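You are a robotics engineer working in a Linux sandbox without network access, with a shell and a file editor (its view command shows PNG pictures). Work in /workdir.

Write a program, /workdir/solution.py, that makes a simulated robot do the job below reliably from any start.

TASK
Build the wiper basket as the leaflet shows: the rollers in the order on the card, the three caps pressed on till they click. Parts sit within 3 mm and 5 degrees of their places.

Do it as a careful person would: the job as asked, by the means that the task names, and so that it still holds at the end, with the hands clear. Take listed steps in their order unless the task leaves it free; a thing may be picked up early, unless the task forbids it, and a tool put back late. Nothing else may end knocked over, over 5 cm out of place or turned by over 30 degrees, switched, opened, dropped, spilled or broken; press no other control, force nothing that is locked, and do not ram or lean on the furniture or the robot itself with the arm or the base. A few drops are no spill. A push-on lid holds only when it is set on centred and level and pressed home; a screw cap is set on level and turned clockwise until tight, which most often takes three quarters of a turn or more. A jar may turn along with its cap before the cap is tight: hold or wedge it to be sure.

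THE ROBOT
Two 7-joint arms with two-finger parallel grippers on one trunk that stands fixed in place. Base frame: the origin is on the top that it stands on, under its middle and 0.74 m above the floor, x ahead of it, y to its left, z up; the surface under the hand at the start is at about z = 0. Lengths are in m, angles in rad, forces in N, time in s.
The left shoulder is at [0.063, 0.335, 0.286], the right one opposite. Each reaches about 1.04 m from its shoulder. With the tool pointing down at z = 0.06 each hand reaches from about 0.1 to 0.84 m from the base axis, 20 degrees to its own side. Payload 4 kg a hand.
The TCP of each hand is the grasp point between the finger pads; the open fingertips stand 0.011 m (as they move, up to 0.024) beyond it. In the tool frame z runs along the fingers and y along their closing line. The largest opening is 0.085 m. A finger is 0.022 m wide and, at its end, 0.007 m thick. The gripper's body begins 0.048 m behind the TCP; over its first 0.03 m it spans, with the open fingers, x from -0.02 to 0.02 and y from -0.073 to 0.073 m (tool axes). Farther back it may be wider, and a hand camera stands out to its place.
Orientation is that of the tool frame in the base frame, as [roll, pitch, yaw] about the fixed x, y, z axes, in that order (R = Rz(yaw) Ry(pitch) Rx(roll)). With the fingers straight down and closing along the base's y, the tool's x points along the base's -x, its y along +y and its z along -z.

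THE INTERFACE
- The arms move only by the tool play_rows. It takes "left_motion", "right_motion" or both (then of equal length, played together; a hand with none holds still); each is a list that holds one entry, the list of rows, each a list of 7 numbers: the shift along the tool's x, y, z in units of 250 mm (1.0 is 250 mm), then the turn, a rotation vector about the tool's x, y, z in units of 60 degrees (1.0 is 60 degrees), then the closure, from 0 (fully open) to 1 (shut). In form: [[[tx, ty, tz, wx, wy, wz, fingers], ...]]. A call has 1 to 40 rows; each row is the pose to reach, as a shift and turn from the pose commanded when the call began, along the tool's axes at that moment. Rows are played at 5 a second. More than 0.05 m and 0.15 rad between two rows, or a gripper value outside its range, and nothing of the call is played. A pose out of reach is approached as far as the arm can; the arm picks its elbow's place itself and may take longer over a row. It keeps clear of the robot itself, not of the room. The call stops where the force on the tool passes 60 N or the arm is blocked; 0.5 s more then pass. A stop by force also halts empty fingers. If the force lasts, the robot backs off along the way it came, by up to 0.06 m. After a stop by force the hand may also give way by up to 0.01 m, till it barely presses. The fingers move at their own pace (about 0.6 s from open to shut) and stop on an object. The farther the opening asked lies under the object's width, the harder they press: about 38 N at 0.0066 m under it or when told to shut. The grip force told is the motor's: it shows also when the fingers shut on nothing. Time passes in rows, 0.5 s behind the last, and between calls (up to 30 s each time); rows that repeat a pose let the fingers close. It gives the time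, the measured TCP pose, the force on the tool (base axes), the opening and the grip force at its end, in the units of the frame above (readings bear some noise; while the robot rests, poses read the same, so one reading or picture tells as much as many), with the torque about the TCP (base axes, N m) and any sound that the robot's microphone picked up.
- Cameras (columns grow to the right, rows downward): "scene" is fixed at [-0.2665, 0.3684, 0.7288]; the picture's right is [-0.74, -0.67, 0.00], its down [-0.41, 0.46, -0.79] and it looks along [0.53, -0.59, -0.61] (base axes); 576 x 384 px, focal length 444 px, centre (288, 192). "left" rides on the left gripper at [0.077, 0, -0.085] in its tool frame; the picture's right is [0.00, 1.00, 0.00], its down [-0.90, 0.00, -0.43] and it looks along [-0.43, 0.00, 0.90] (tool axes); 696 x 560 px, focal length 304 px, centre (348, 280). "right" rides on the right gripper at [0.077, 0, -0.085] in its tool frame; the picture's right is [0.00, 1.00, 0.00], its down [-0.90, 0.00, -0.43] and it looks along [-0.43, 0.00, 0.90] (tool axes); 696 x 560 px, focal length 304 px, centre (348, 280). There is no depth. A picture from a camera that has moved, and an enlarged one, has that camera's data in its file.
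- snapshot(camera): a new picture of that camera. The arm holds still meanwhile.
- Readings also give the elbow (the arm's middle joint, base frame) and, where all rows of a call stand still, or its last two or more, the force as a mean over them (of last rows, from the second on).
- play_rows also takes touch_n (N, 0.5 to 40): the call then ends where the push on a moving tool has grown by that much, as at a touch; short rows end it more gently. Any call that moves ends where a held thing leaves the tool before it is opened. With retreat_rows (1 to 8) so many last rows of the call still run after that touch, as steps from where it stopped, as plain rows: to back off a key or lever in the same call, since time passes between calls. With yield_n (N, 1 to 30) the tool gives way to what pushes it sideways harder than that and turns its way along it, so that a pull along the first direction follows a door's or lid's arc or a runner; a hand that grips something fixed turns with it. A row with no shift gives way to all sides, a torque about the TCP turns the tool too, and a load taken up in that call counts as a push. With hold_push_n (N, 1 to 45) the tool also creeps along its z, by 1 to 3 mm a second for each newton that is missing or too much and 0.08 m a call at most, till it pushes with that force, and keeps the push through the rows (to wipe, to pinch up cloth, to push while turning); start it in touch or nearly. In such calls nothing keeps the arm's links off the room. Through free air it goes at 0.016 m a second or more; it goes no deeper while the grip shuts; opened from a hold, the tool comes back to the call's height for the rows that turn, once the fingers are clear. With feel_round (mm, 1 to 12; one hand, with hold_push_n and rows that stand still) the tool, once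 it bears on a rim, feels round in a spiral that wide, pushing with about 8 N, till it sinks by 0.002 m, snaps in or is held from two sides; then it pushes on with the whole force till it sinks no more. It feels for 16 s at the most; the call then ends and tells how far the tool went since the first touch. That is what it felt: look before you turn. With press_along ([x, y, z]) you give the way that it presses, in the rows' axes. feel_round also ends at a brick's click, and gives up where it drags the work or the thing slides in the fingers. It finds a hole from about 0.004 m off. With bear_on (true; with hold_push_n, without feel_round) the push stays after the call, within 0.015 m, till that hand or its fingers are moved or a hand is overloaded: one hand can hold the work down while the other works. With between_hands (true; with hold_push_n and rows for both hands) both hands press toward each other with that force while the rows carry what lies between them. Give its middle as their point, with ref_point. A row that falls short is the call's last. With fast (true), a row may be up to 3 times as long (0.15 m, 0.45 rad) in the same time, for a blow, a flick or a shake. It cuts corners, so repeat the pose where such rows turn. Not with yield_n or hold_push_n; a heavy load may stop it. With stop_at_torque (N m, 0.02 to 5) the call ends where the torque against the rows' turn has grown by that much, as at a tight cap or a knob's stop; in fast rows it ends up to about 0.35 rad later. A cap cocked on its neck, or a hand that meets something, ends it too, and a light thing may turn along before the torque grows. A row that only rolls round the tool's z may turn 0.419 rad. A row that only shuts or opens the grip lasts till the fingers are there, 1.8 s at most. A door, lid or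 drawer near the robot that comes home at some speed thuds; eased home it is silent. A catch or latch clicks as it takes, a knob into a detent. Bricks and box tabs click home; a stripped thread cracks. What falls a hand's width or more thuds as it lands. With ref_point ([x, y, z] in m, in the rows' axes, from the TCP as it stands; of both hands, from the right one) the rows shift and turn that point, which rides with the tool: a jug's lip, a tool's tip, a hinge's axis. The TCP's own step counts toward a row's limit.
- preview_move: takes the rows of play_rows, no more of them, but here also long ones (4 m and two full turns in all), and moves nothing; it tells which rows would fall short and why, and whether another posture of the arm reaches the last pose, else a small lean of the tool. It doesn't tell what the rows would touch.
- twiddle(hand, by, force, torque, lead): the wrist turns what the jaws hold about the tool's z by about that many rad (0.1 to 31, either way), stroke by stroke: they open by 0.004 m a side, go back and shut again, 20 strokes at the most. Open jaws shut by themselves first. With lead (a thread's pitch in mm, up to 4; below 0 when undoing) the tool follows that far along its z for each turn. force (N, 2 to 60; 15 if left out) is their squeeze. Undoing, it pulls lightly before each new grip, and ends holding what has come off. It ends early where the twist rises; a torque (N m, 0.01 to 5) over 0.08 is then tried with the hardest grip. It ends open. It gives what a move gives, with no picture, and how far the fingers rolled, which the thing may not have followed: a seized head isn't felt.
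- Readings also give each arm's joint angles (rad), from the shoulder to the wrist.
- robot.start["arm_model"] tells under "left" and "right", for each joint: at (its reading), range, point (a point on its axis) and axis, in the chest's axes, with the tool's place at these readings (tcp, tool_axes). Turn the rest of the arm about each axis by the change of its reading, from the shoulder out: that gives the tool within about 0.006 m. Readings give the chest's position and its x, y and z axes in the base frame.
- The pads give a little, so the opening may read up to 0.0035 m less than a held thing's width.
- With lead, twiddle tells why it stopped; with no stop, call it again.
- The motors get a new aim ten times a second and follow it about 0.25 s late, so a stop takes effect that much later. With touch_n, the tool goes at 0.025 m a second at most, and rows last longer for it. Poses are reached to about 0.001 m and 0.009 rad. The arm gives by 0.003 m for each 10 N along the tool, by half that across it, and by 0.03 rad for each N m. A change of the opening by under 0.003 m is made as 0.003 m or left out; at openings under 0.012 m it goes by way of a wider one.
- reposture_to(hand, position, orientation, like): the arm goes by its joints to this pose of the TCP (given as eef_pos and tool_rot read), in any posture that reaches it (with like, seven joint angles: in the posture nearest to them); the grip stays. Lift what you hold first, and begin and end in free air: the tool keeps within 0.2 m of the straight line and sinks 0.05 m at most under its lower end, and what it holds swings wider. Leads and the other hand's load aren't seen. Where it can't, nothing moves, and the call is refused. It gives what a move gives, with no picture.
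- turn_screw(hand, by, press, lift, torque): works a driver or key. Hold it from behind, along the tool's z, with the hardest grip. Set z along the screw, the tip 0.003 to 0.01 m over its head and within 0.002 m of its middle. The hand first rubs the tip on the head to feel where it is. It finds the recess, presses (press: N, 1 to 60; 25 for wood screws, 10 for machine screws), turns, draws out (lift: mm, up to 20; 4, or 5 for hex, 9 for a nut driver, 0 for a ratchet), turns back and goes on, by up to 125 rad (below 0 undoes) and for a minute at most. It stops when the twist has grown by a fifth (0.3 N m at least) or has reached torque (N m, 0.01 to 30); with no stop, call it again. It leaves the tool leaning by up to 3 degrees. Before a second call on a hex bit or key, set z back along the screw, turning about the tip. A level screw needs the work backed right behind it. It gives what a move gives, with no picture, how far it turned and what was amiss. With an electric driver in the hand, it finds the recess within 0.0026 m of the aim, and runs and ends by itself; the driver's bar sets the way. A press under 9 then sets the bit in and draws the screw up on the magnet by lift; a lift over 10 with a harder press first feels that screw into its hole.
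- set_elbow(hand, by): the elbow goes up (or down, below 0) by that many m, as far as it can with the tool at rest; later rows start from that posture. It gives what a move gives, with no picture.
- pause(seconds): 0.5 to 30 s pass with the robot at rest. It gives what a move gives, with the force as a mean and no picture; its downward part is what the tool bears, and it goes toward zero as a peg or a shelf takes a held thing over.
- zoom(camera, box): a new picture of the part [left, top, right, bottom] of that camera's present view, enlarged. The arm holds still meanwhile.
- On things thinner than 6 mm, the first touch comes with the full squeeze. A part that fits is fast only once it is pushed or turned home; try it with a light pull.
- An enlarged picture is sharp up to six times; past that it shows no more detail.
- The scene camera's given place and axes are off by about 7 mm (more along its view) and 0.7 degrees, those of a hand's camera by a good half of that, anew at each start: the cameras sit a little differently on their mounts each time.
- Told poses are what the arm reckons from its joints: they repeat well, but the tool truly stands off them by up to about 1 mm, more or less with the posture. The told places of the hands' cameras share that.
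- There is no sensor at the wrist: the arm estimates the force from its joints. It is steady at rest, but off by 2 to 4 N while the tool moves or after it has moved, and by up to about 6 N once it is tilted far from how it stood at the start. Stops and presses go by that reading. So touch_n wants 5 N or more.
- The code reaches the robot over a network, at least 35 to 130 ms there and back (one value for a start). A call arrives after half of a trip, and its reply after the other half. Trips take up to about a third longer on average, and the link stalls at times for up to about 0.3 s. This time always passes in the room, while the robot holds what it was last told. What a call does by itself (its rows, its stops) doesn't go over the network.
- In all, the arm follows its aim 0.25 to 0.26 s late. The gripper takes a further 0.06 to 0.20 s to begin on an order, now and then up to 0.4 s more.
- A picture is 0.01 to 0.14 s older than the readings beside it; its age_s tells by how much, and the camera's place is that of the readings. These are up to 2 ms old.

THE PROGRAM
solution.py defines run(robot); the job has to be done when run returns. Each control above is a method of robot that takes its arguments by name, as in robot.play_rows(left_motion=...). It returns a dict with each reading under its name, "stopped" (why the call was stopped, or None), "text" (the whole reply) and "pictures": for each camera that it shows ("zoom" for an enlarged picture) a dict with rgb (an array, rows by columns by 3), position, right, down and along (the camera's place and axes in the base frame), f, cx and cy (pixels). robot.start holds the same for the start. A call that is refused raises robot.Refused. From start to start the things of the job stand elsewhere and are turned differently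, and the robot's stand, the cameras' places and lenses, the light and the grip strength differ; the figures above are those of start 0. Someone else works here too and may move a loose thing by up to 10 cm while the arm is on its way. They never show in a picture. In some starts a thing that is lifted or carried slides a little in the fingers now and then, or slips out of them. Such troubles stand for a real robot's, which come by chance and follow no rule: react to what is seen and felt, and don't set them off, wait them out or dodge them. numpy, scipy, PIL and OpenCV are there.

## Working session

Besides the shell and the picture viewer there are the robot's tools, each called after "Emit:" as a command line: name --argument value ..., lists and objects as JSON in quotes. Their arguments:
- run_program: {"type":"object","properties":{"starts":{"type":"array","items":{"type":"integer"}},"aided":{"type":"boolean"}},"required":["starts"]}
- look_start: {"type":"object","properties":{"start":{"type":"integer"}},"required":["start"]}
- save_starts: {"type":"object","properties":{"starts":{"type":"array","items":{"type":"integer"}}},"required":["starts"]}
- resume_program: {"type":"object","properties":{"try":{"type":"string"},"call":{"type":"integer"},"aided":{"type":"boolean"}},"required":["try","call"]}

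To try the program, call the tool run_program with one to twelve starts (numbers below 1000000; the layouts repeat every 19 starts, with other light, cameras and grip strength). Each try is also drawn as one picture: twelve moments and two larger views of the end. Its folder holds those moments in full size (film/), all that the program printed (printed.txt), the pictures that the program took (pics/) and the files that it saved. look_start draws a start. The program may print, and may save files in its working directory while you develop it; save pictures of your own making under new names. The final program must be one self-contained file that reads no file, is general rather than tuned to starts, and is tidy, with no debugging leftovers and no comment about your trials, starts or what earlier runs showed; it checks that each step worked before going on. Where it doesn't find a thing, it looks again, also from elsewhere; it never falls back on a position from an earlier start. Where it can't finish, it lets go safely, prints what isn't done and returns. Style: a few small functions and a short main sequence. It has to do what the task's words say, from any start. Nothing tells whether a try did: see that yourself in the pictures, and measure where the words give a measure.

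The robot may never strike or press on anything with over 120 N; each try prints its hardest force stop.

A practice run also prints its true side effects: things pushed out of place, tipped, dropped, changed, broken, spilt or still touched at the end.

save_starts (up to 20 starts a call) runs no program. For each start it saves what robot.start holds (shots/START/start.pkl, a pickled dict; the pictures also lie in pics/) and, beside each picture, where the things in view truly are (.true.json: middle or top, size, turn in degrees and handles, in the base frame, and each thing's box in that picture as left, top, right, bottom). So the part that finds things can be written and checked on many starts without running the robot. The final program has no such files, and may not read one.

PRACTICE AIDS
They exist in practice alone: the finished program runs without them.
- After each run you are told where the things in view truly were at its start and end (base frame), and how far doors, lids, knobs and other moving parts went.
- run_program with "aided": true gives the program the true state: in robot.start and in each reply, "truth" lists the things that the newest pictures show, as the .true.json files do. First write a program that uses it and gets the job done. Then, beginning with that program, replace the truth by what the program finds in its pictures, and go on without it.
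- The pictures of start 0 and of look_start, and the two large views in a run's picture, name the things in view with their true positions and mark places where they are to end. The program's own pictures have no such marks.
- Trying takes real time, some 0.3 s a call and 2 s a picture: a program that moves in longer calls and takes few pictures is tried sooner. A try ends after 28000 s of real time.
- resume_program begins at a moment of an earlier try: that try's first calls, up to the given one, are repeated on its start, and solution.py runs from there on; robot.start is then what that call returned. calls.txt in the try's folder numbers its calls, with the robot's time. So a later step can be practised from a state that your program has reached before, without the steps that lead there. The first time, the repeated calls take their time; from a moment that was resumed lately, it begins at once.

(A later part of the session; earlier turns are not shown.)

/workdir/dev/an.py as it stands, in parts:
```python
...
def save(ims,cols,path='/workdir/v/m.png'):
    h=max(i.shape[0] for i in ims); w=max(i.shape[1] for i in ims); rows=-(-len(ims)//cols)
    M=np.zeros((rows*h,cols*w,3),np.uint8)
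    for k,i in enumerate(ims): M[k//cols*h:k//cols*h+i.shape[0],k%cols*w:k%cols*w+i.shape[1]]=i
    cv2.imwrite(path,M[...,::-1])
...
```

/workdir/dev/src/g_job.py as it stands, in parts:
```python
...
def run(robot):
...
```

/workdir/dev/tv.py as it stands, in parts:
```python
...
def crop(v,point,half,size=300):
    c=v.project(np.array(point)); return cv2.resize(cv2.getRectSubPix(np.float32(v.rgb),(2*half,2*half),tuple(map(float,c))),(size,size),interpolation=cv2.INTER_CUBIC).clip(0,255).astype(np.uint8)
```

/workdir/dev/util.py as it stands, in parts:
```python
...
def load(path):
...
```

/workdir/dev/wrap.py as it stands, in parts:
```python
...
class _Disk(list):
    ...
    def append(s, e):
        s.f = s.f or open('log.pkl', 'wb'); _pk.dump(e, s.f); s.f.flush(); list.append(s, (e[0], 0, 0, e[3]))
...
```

View /workdir/v/m.png

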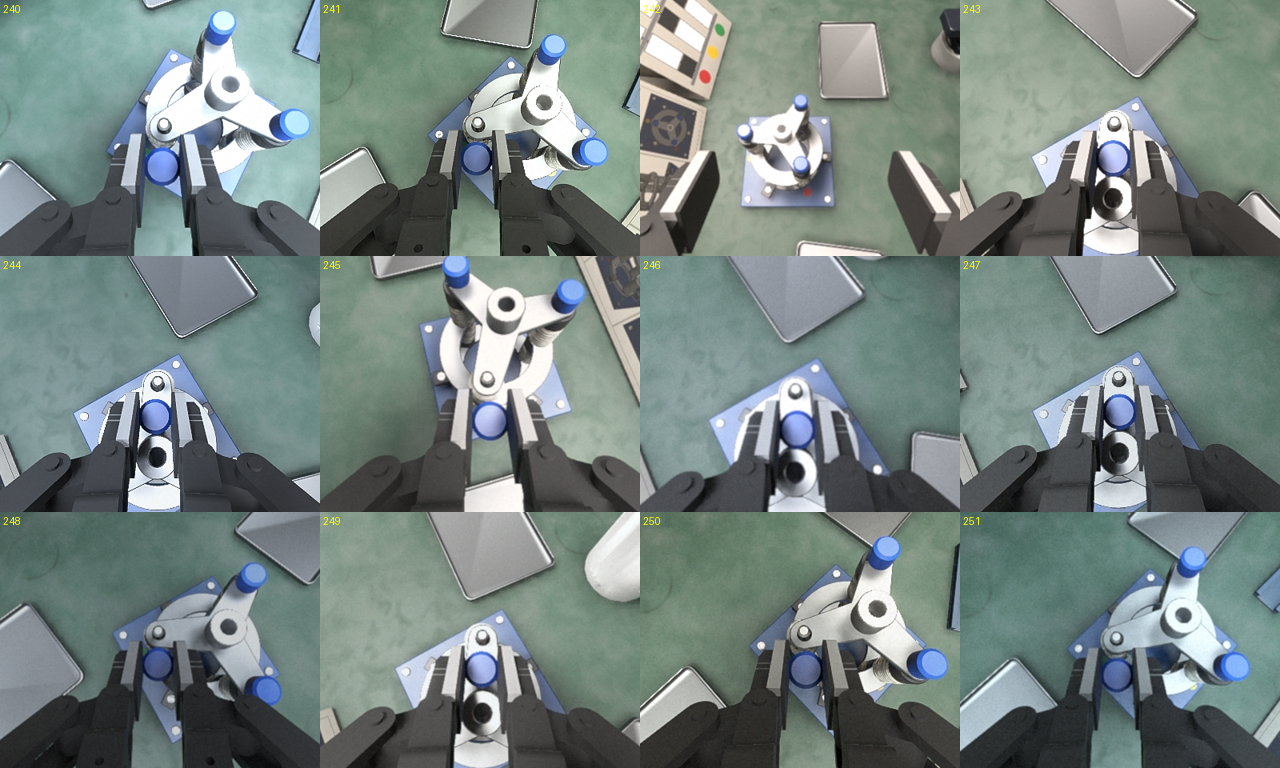

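```bash
cd /workdir/runs && ls 023_start249/pics | head -8; cat 023_start249/pics/000_scene.json; python3 -c "
from PIL import Image; print(Image.open('023_start249/film/11_732s.png').size)"
cat > /workdir/dev/ends2.py <<'E'
import sys,glob,json,numpy as np
from PIL import Image, ImageDraw
bases=json.loads(sys.argv[2])
ds=sorted(glob.glob(f'/workdir/runs/{sys.argv[1]}_start*'))
W=320
M=Image.new('RGB',(W*4,W*((len(ds)+3)//4)))
for i,d in enumerate(ds):
    c=json.load(open(d+'/pics/000_scene.json'))
    im=Image.open(sorted(glob.glob(d+'/film/*.png'))[-1]).convert('RGB')
    p=np.array([*bases[i],0.085])-c['position']
    l=np.array([p@c[k] for k in ('right','down','along')])
    s=im.size[0]/(2*c['cx'])
    u,v=(c['f']*l[:2]/l[2]+[c['cx'],c['cy']])*s
    r=0.12*c['f']/l[2]*s
    im=im.crop((int(u-r),int(v-r),int(u+r),int(v+r))).resize((W,W),Image.LANCZOS)
    ImageDraw.Draw(im).text((3,3),d[-3:],fill=(255,255,0))
    M.paste(im,(W*(i%4),W*(i//4)))
M.save('/workdir/v/m.png')
E
python3 /workdir/dev/ends2.py 023 '[[0.36,-0.07],[0.36,-0.07],[0.36,0.23],[0.36,0.23],[0.36,0.33],[0.36,0.43],[0.31,-0.12],[0.31,-0.12],[0.31,-0.07],[0.31,0.38],[0.31,-0.12],[0.31,-0.12]]'
```

```text
000_left.json
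000_left.png
000_right.json
000_right.png
000_scene.json
000_scene.png
010_left.json
010_left.png
{"position": [-0.1088, 0.0406, 0.7974], "right": [0.6214, -0.7835, 0.0], "down": [-0.705, -0.559, -0.4365], "along": [0.342, 0.2712, -0.8997], "f": 226.1, "cx": 288.0, "cy": 192.0, "age_s": 0.088}(640, 400)
```

View /workdir/v/m.png

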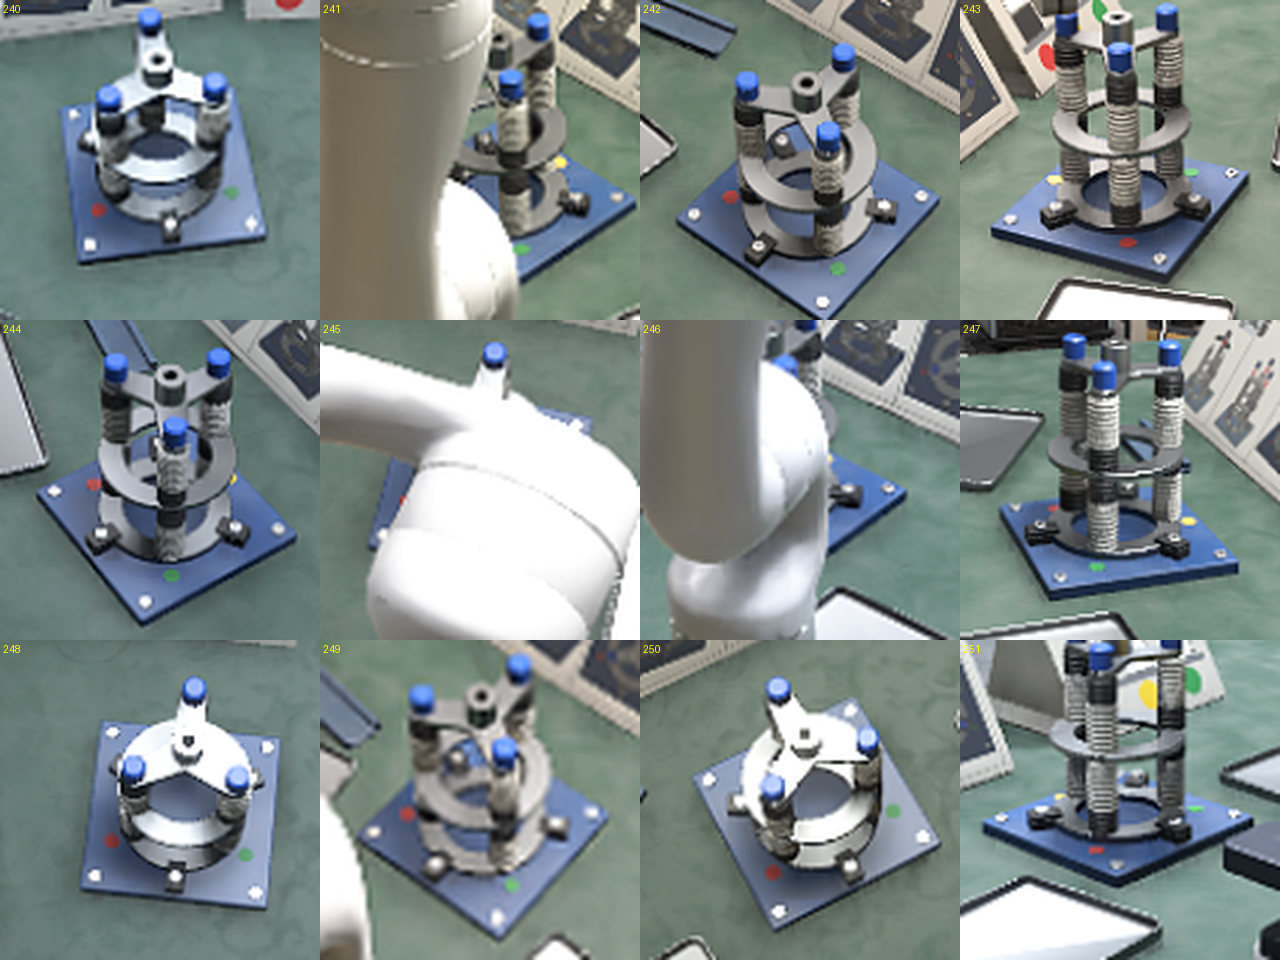

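```bash
cd /workdir/runs && cat > /workdir/dev/seq.py <<'E'
import sys,glob,os
for d in sorted(glob.glob(f'/workdir/runs/{sys.argv[1]}_start*')):
    s=''.join('z' if 'zoom' in f else 'S' for f in sorted(glob.glob(d+'/pics/*.png')) if not os.path.basename(f).startswith('000'))
    print(d[-3:], s.replace('zzS','.'))
E
python3 /workdir/dev/seq.py 023; cat /workdir/dev/show.sh; ls 023_start248/pics/*.png | xargs -n1 basename | tr '\n' ' ' | sed 's/.png//g; s/_zoom/z/g; s/_right/R/g; s/_left/L/g'
```

```text
240 SzSzSzSzSzSzSSSS.Sz..z...........z.z.....
241 SzSzSzSzSzSzSSSS.Sz................
242 SzSzSzSzSzSzSSSS.Sz.....z.......Sz.....Sz
243 SzSzSzSzSzSzSSSS.Sz................
244 SzSzSzSzSzSzSSSS.Sz..z..zSz.............
245 SzSzSzSzSzSzSSSS.Sz..z...............
246 SzSzSzSzSzSzSSSS.Sz................
247 SzSzSzSzSzSzSSSS.z.Sz................
248 SzSzSzSzSzSzSSSS.Sz........Sz.Sz..zSzSzSzSz.z.z.z.Sz.....
249 SzSzSzSzSzSzSSSS.Sz......z....z........
250 SzSzSzSzSzSzSSSS.Sz.......z..........
251 SzSzSzSzSzSzSSSS.Sz........Sz........
#!/bin/bash
awk -v a=$2 -v b=$3 '{i=substr($1,2)+0} i>=a && i<=b && $2!="drift"' /workdir/runs/$1/notes.txt | sed -E 's/(plan [0-9]+)[0-9.]* ([0-9]+).*/\1 \2/; s/ +/ /g' | cut -c1-${4:-150}
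000L 000R 000_scene 007R 008z 011R 012z 015R 016z 020R 021z 025R 026z 029R 030z 034R 037R 041R 045R 051z 053z 063R 074R 075z 078z 081z 089R 097z 100z 108R 116z 118z 130R 138z 140z 149R 157z 159z 171R 179z 181z 191R 201z 203z 213R 223z 225z 233R 239R 240z 244z 246z 255R 261R 262z 267z 269z 277R 286z 288z 297R 298z 301R 302z 304R 305z 308R 309z 312R 313z 317z 319z 332R 333z 336z 338z 343R 344z 349z 351z 363R 364z 367z 370z 378R 385R 386z 392z 394z 401R 409z 411z 419R 426z 428z 436R 451z 453z 460R 476z 478z 485R 
```

```bash
cd /workdir/runs && cat > /workdir/dev/pk.py <<'E'
import sys,glob
from PIL import Image, ImageDraw
items=sys.argv[1:]
fs=[]
for it in items:
    d,ns=it.split(':')
    for n in ns.split(','):
        fs+= [(d[-3:]+' '+n,f) for f in glob.glob(f'/workdir/runs/{d}/pics/{int(n):03d}_*.png')]
W,H=256,206
M=Image.new('RGB',(W*5,H*((len(fs)+4)//5)))
for i,(t,f) in enumerate(fs):
    im=Image.open(f).convert('RGB').resize((W,H),Image.LANCZOS)
    ImageDraw.Draw(im).text((3,3),t,fill=(255,255,0))
    M.paste(im,(W*(i%5),H*(i//5)))
M.save('/workdir/v/m.png')
E
python3 /workdir/dev/pk.py 023_start248:233,240,255,262,277,286,288,297,298,301,302,305,309,313,317,319,332,333,336,338,343,344,349,351,363,364,367,378,386,401
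```

```text
(no output)
```

View /workdir/v/m.png

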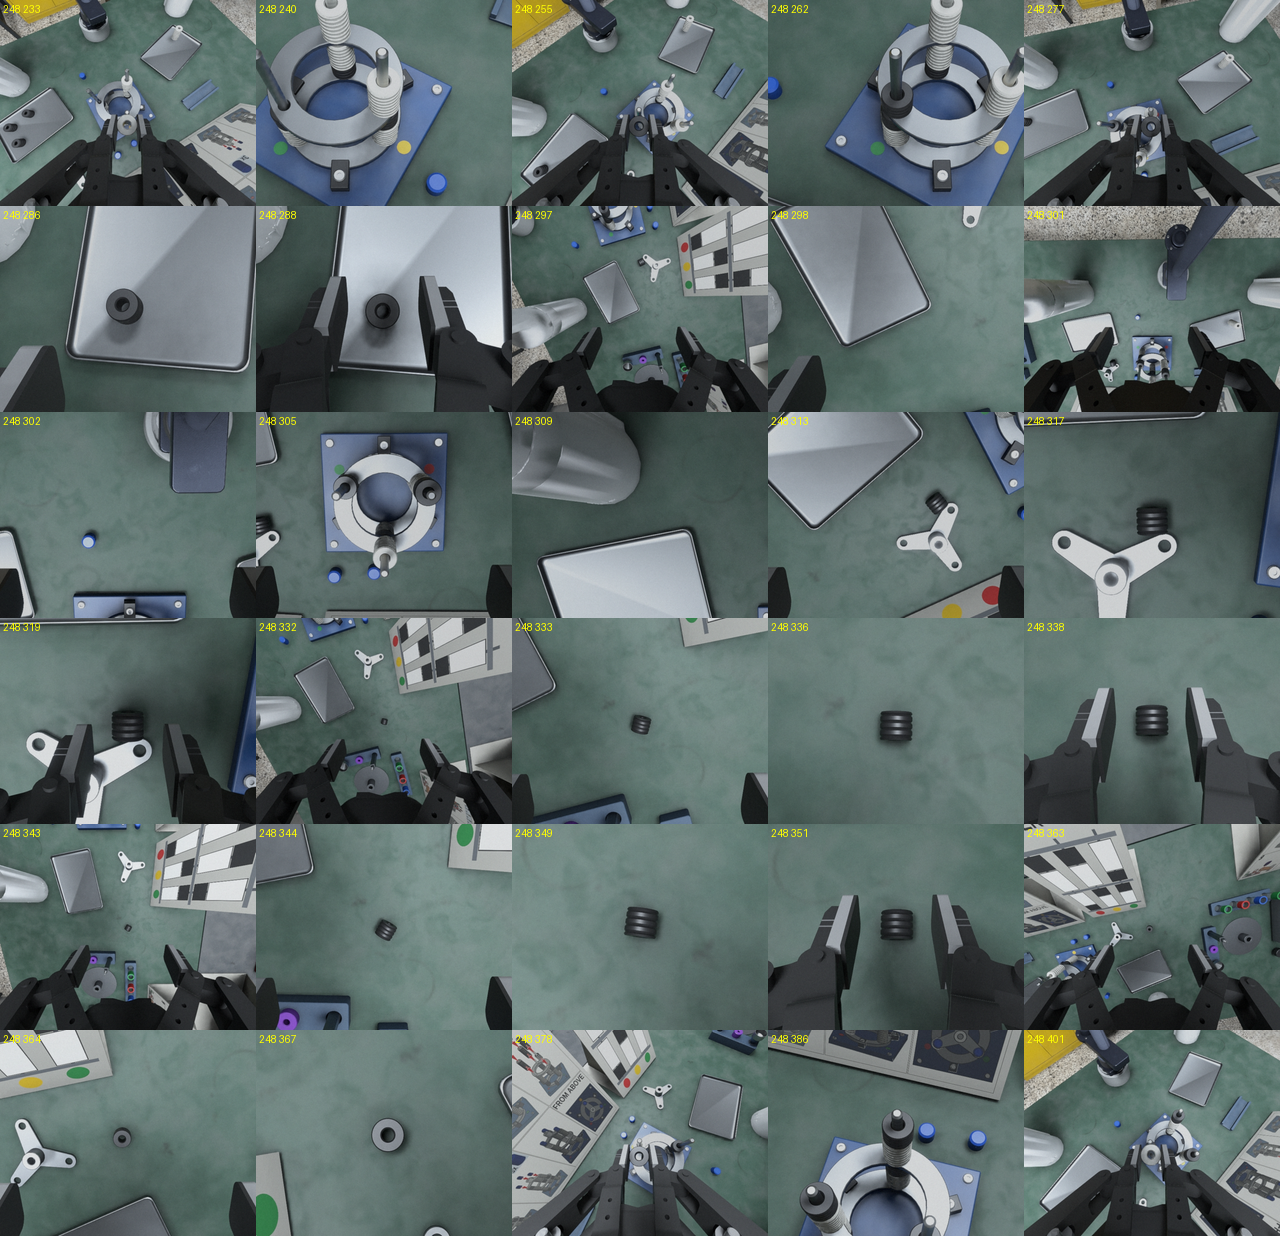

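```bash
cd /workdir/runs && python3 - <<'E'
import glob,os,subprocess,re
items=[]
for d in sorted(glob.glob('023_start*')):
    if d.endswith('248'): continue
    fs=[os.path.basename(f) for f in sorted(glob.glob(d+'/pics/*.png')) if not os.path.basename(f).startswith('000')]
    n=[int(f[:3]) for f in fs]; z=['zoom' in f for f in fs]
    for i in range(17,len(fs)-1):
        if not z[i] and z[i+1] and n[i+1]==n[i]+1 and z[i-1]:
            print(d,n[i-2:i+3]); items.append(f'{d}:{n[i-1]},{n[i+1]}')
subprocess.run(['python3','/workdir/dev/pk.py',*items])
E
```

```text
023_start240 [93, 96, 104, 105, 109]
023_start240 [307, 309, 322, 323, 326]
023_start240 [326, 328, 340, 341, 344]
023_start242 [157, 159, 163, 164, 167]
023_start244 [100, 103, 111, 112, 116]
023_start244 [152, 160, 162, 163, 169]
023_start245 [97, 99, 106, 107, 111]
023_start247 [49, 51, 61, 62, 67]
023_start249 [188, 190, 197, 198, 203]
023_start249 [259, 261, 269, 270, 273]
023_start250 [203, 205, 211, 212, 216]
```

View /workdir/v/m.png

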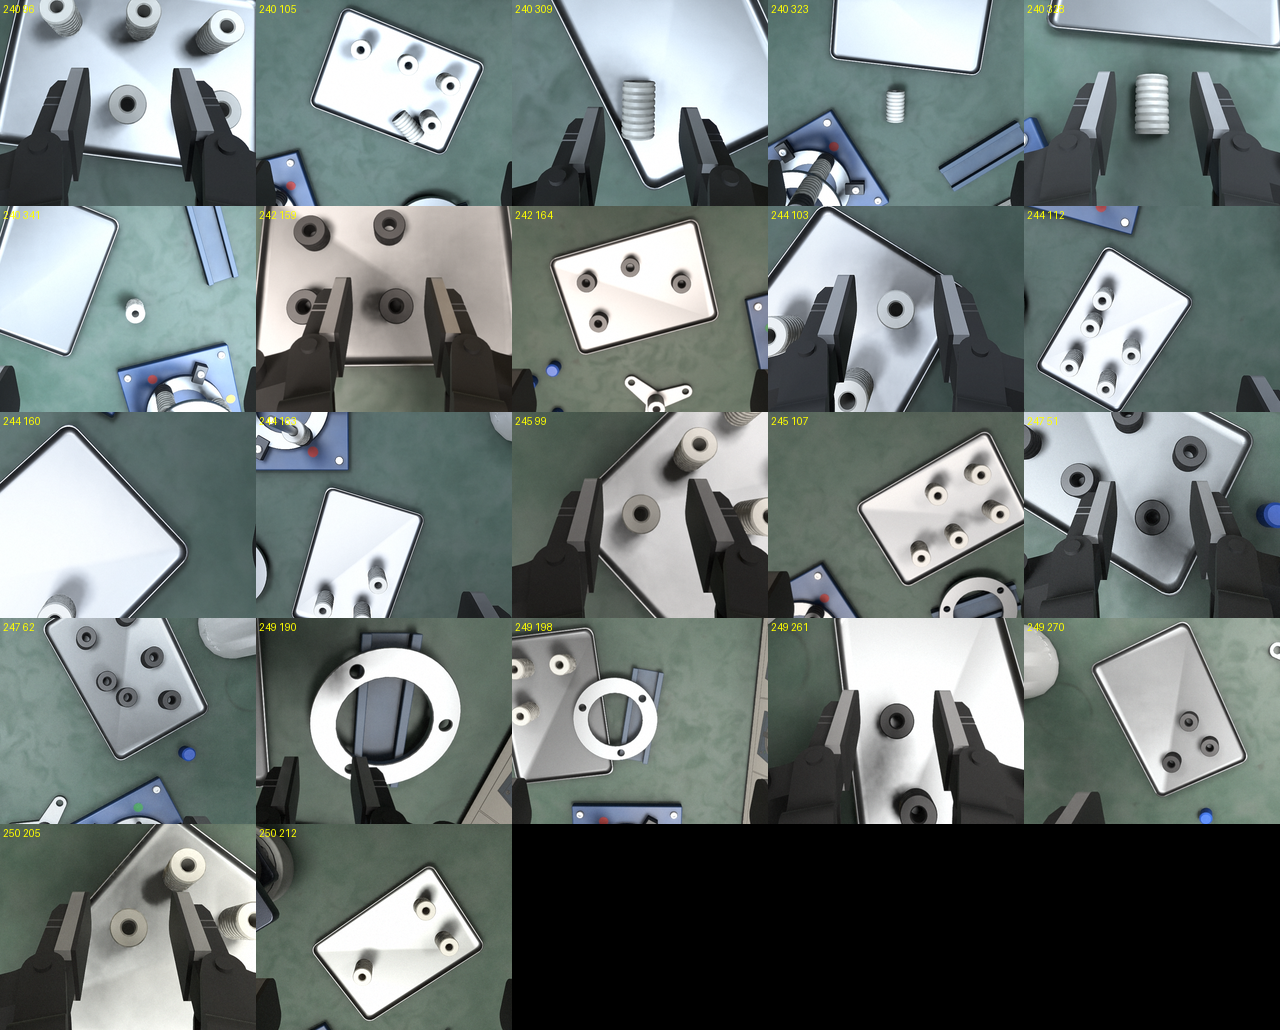

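```bash
cd /workdir && cmp solution.py runs/023_start251/solution.py && cmp solution.py dev/final_023.py && echo identical; grep -nE "open\(|pickle|truth|note\(|imwrite|INJECT" solution.py; wc -l solution.py
```

```text
identical
1065 solution.py
```

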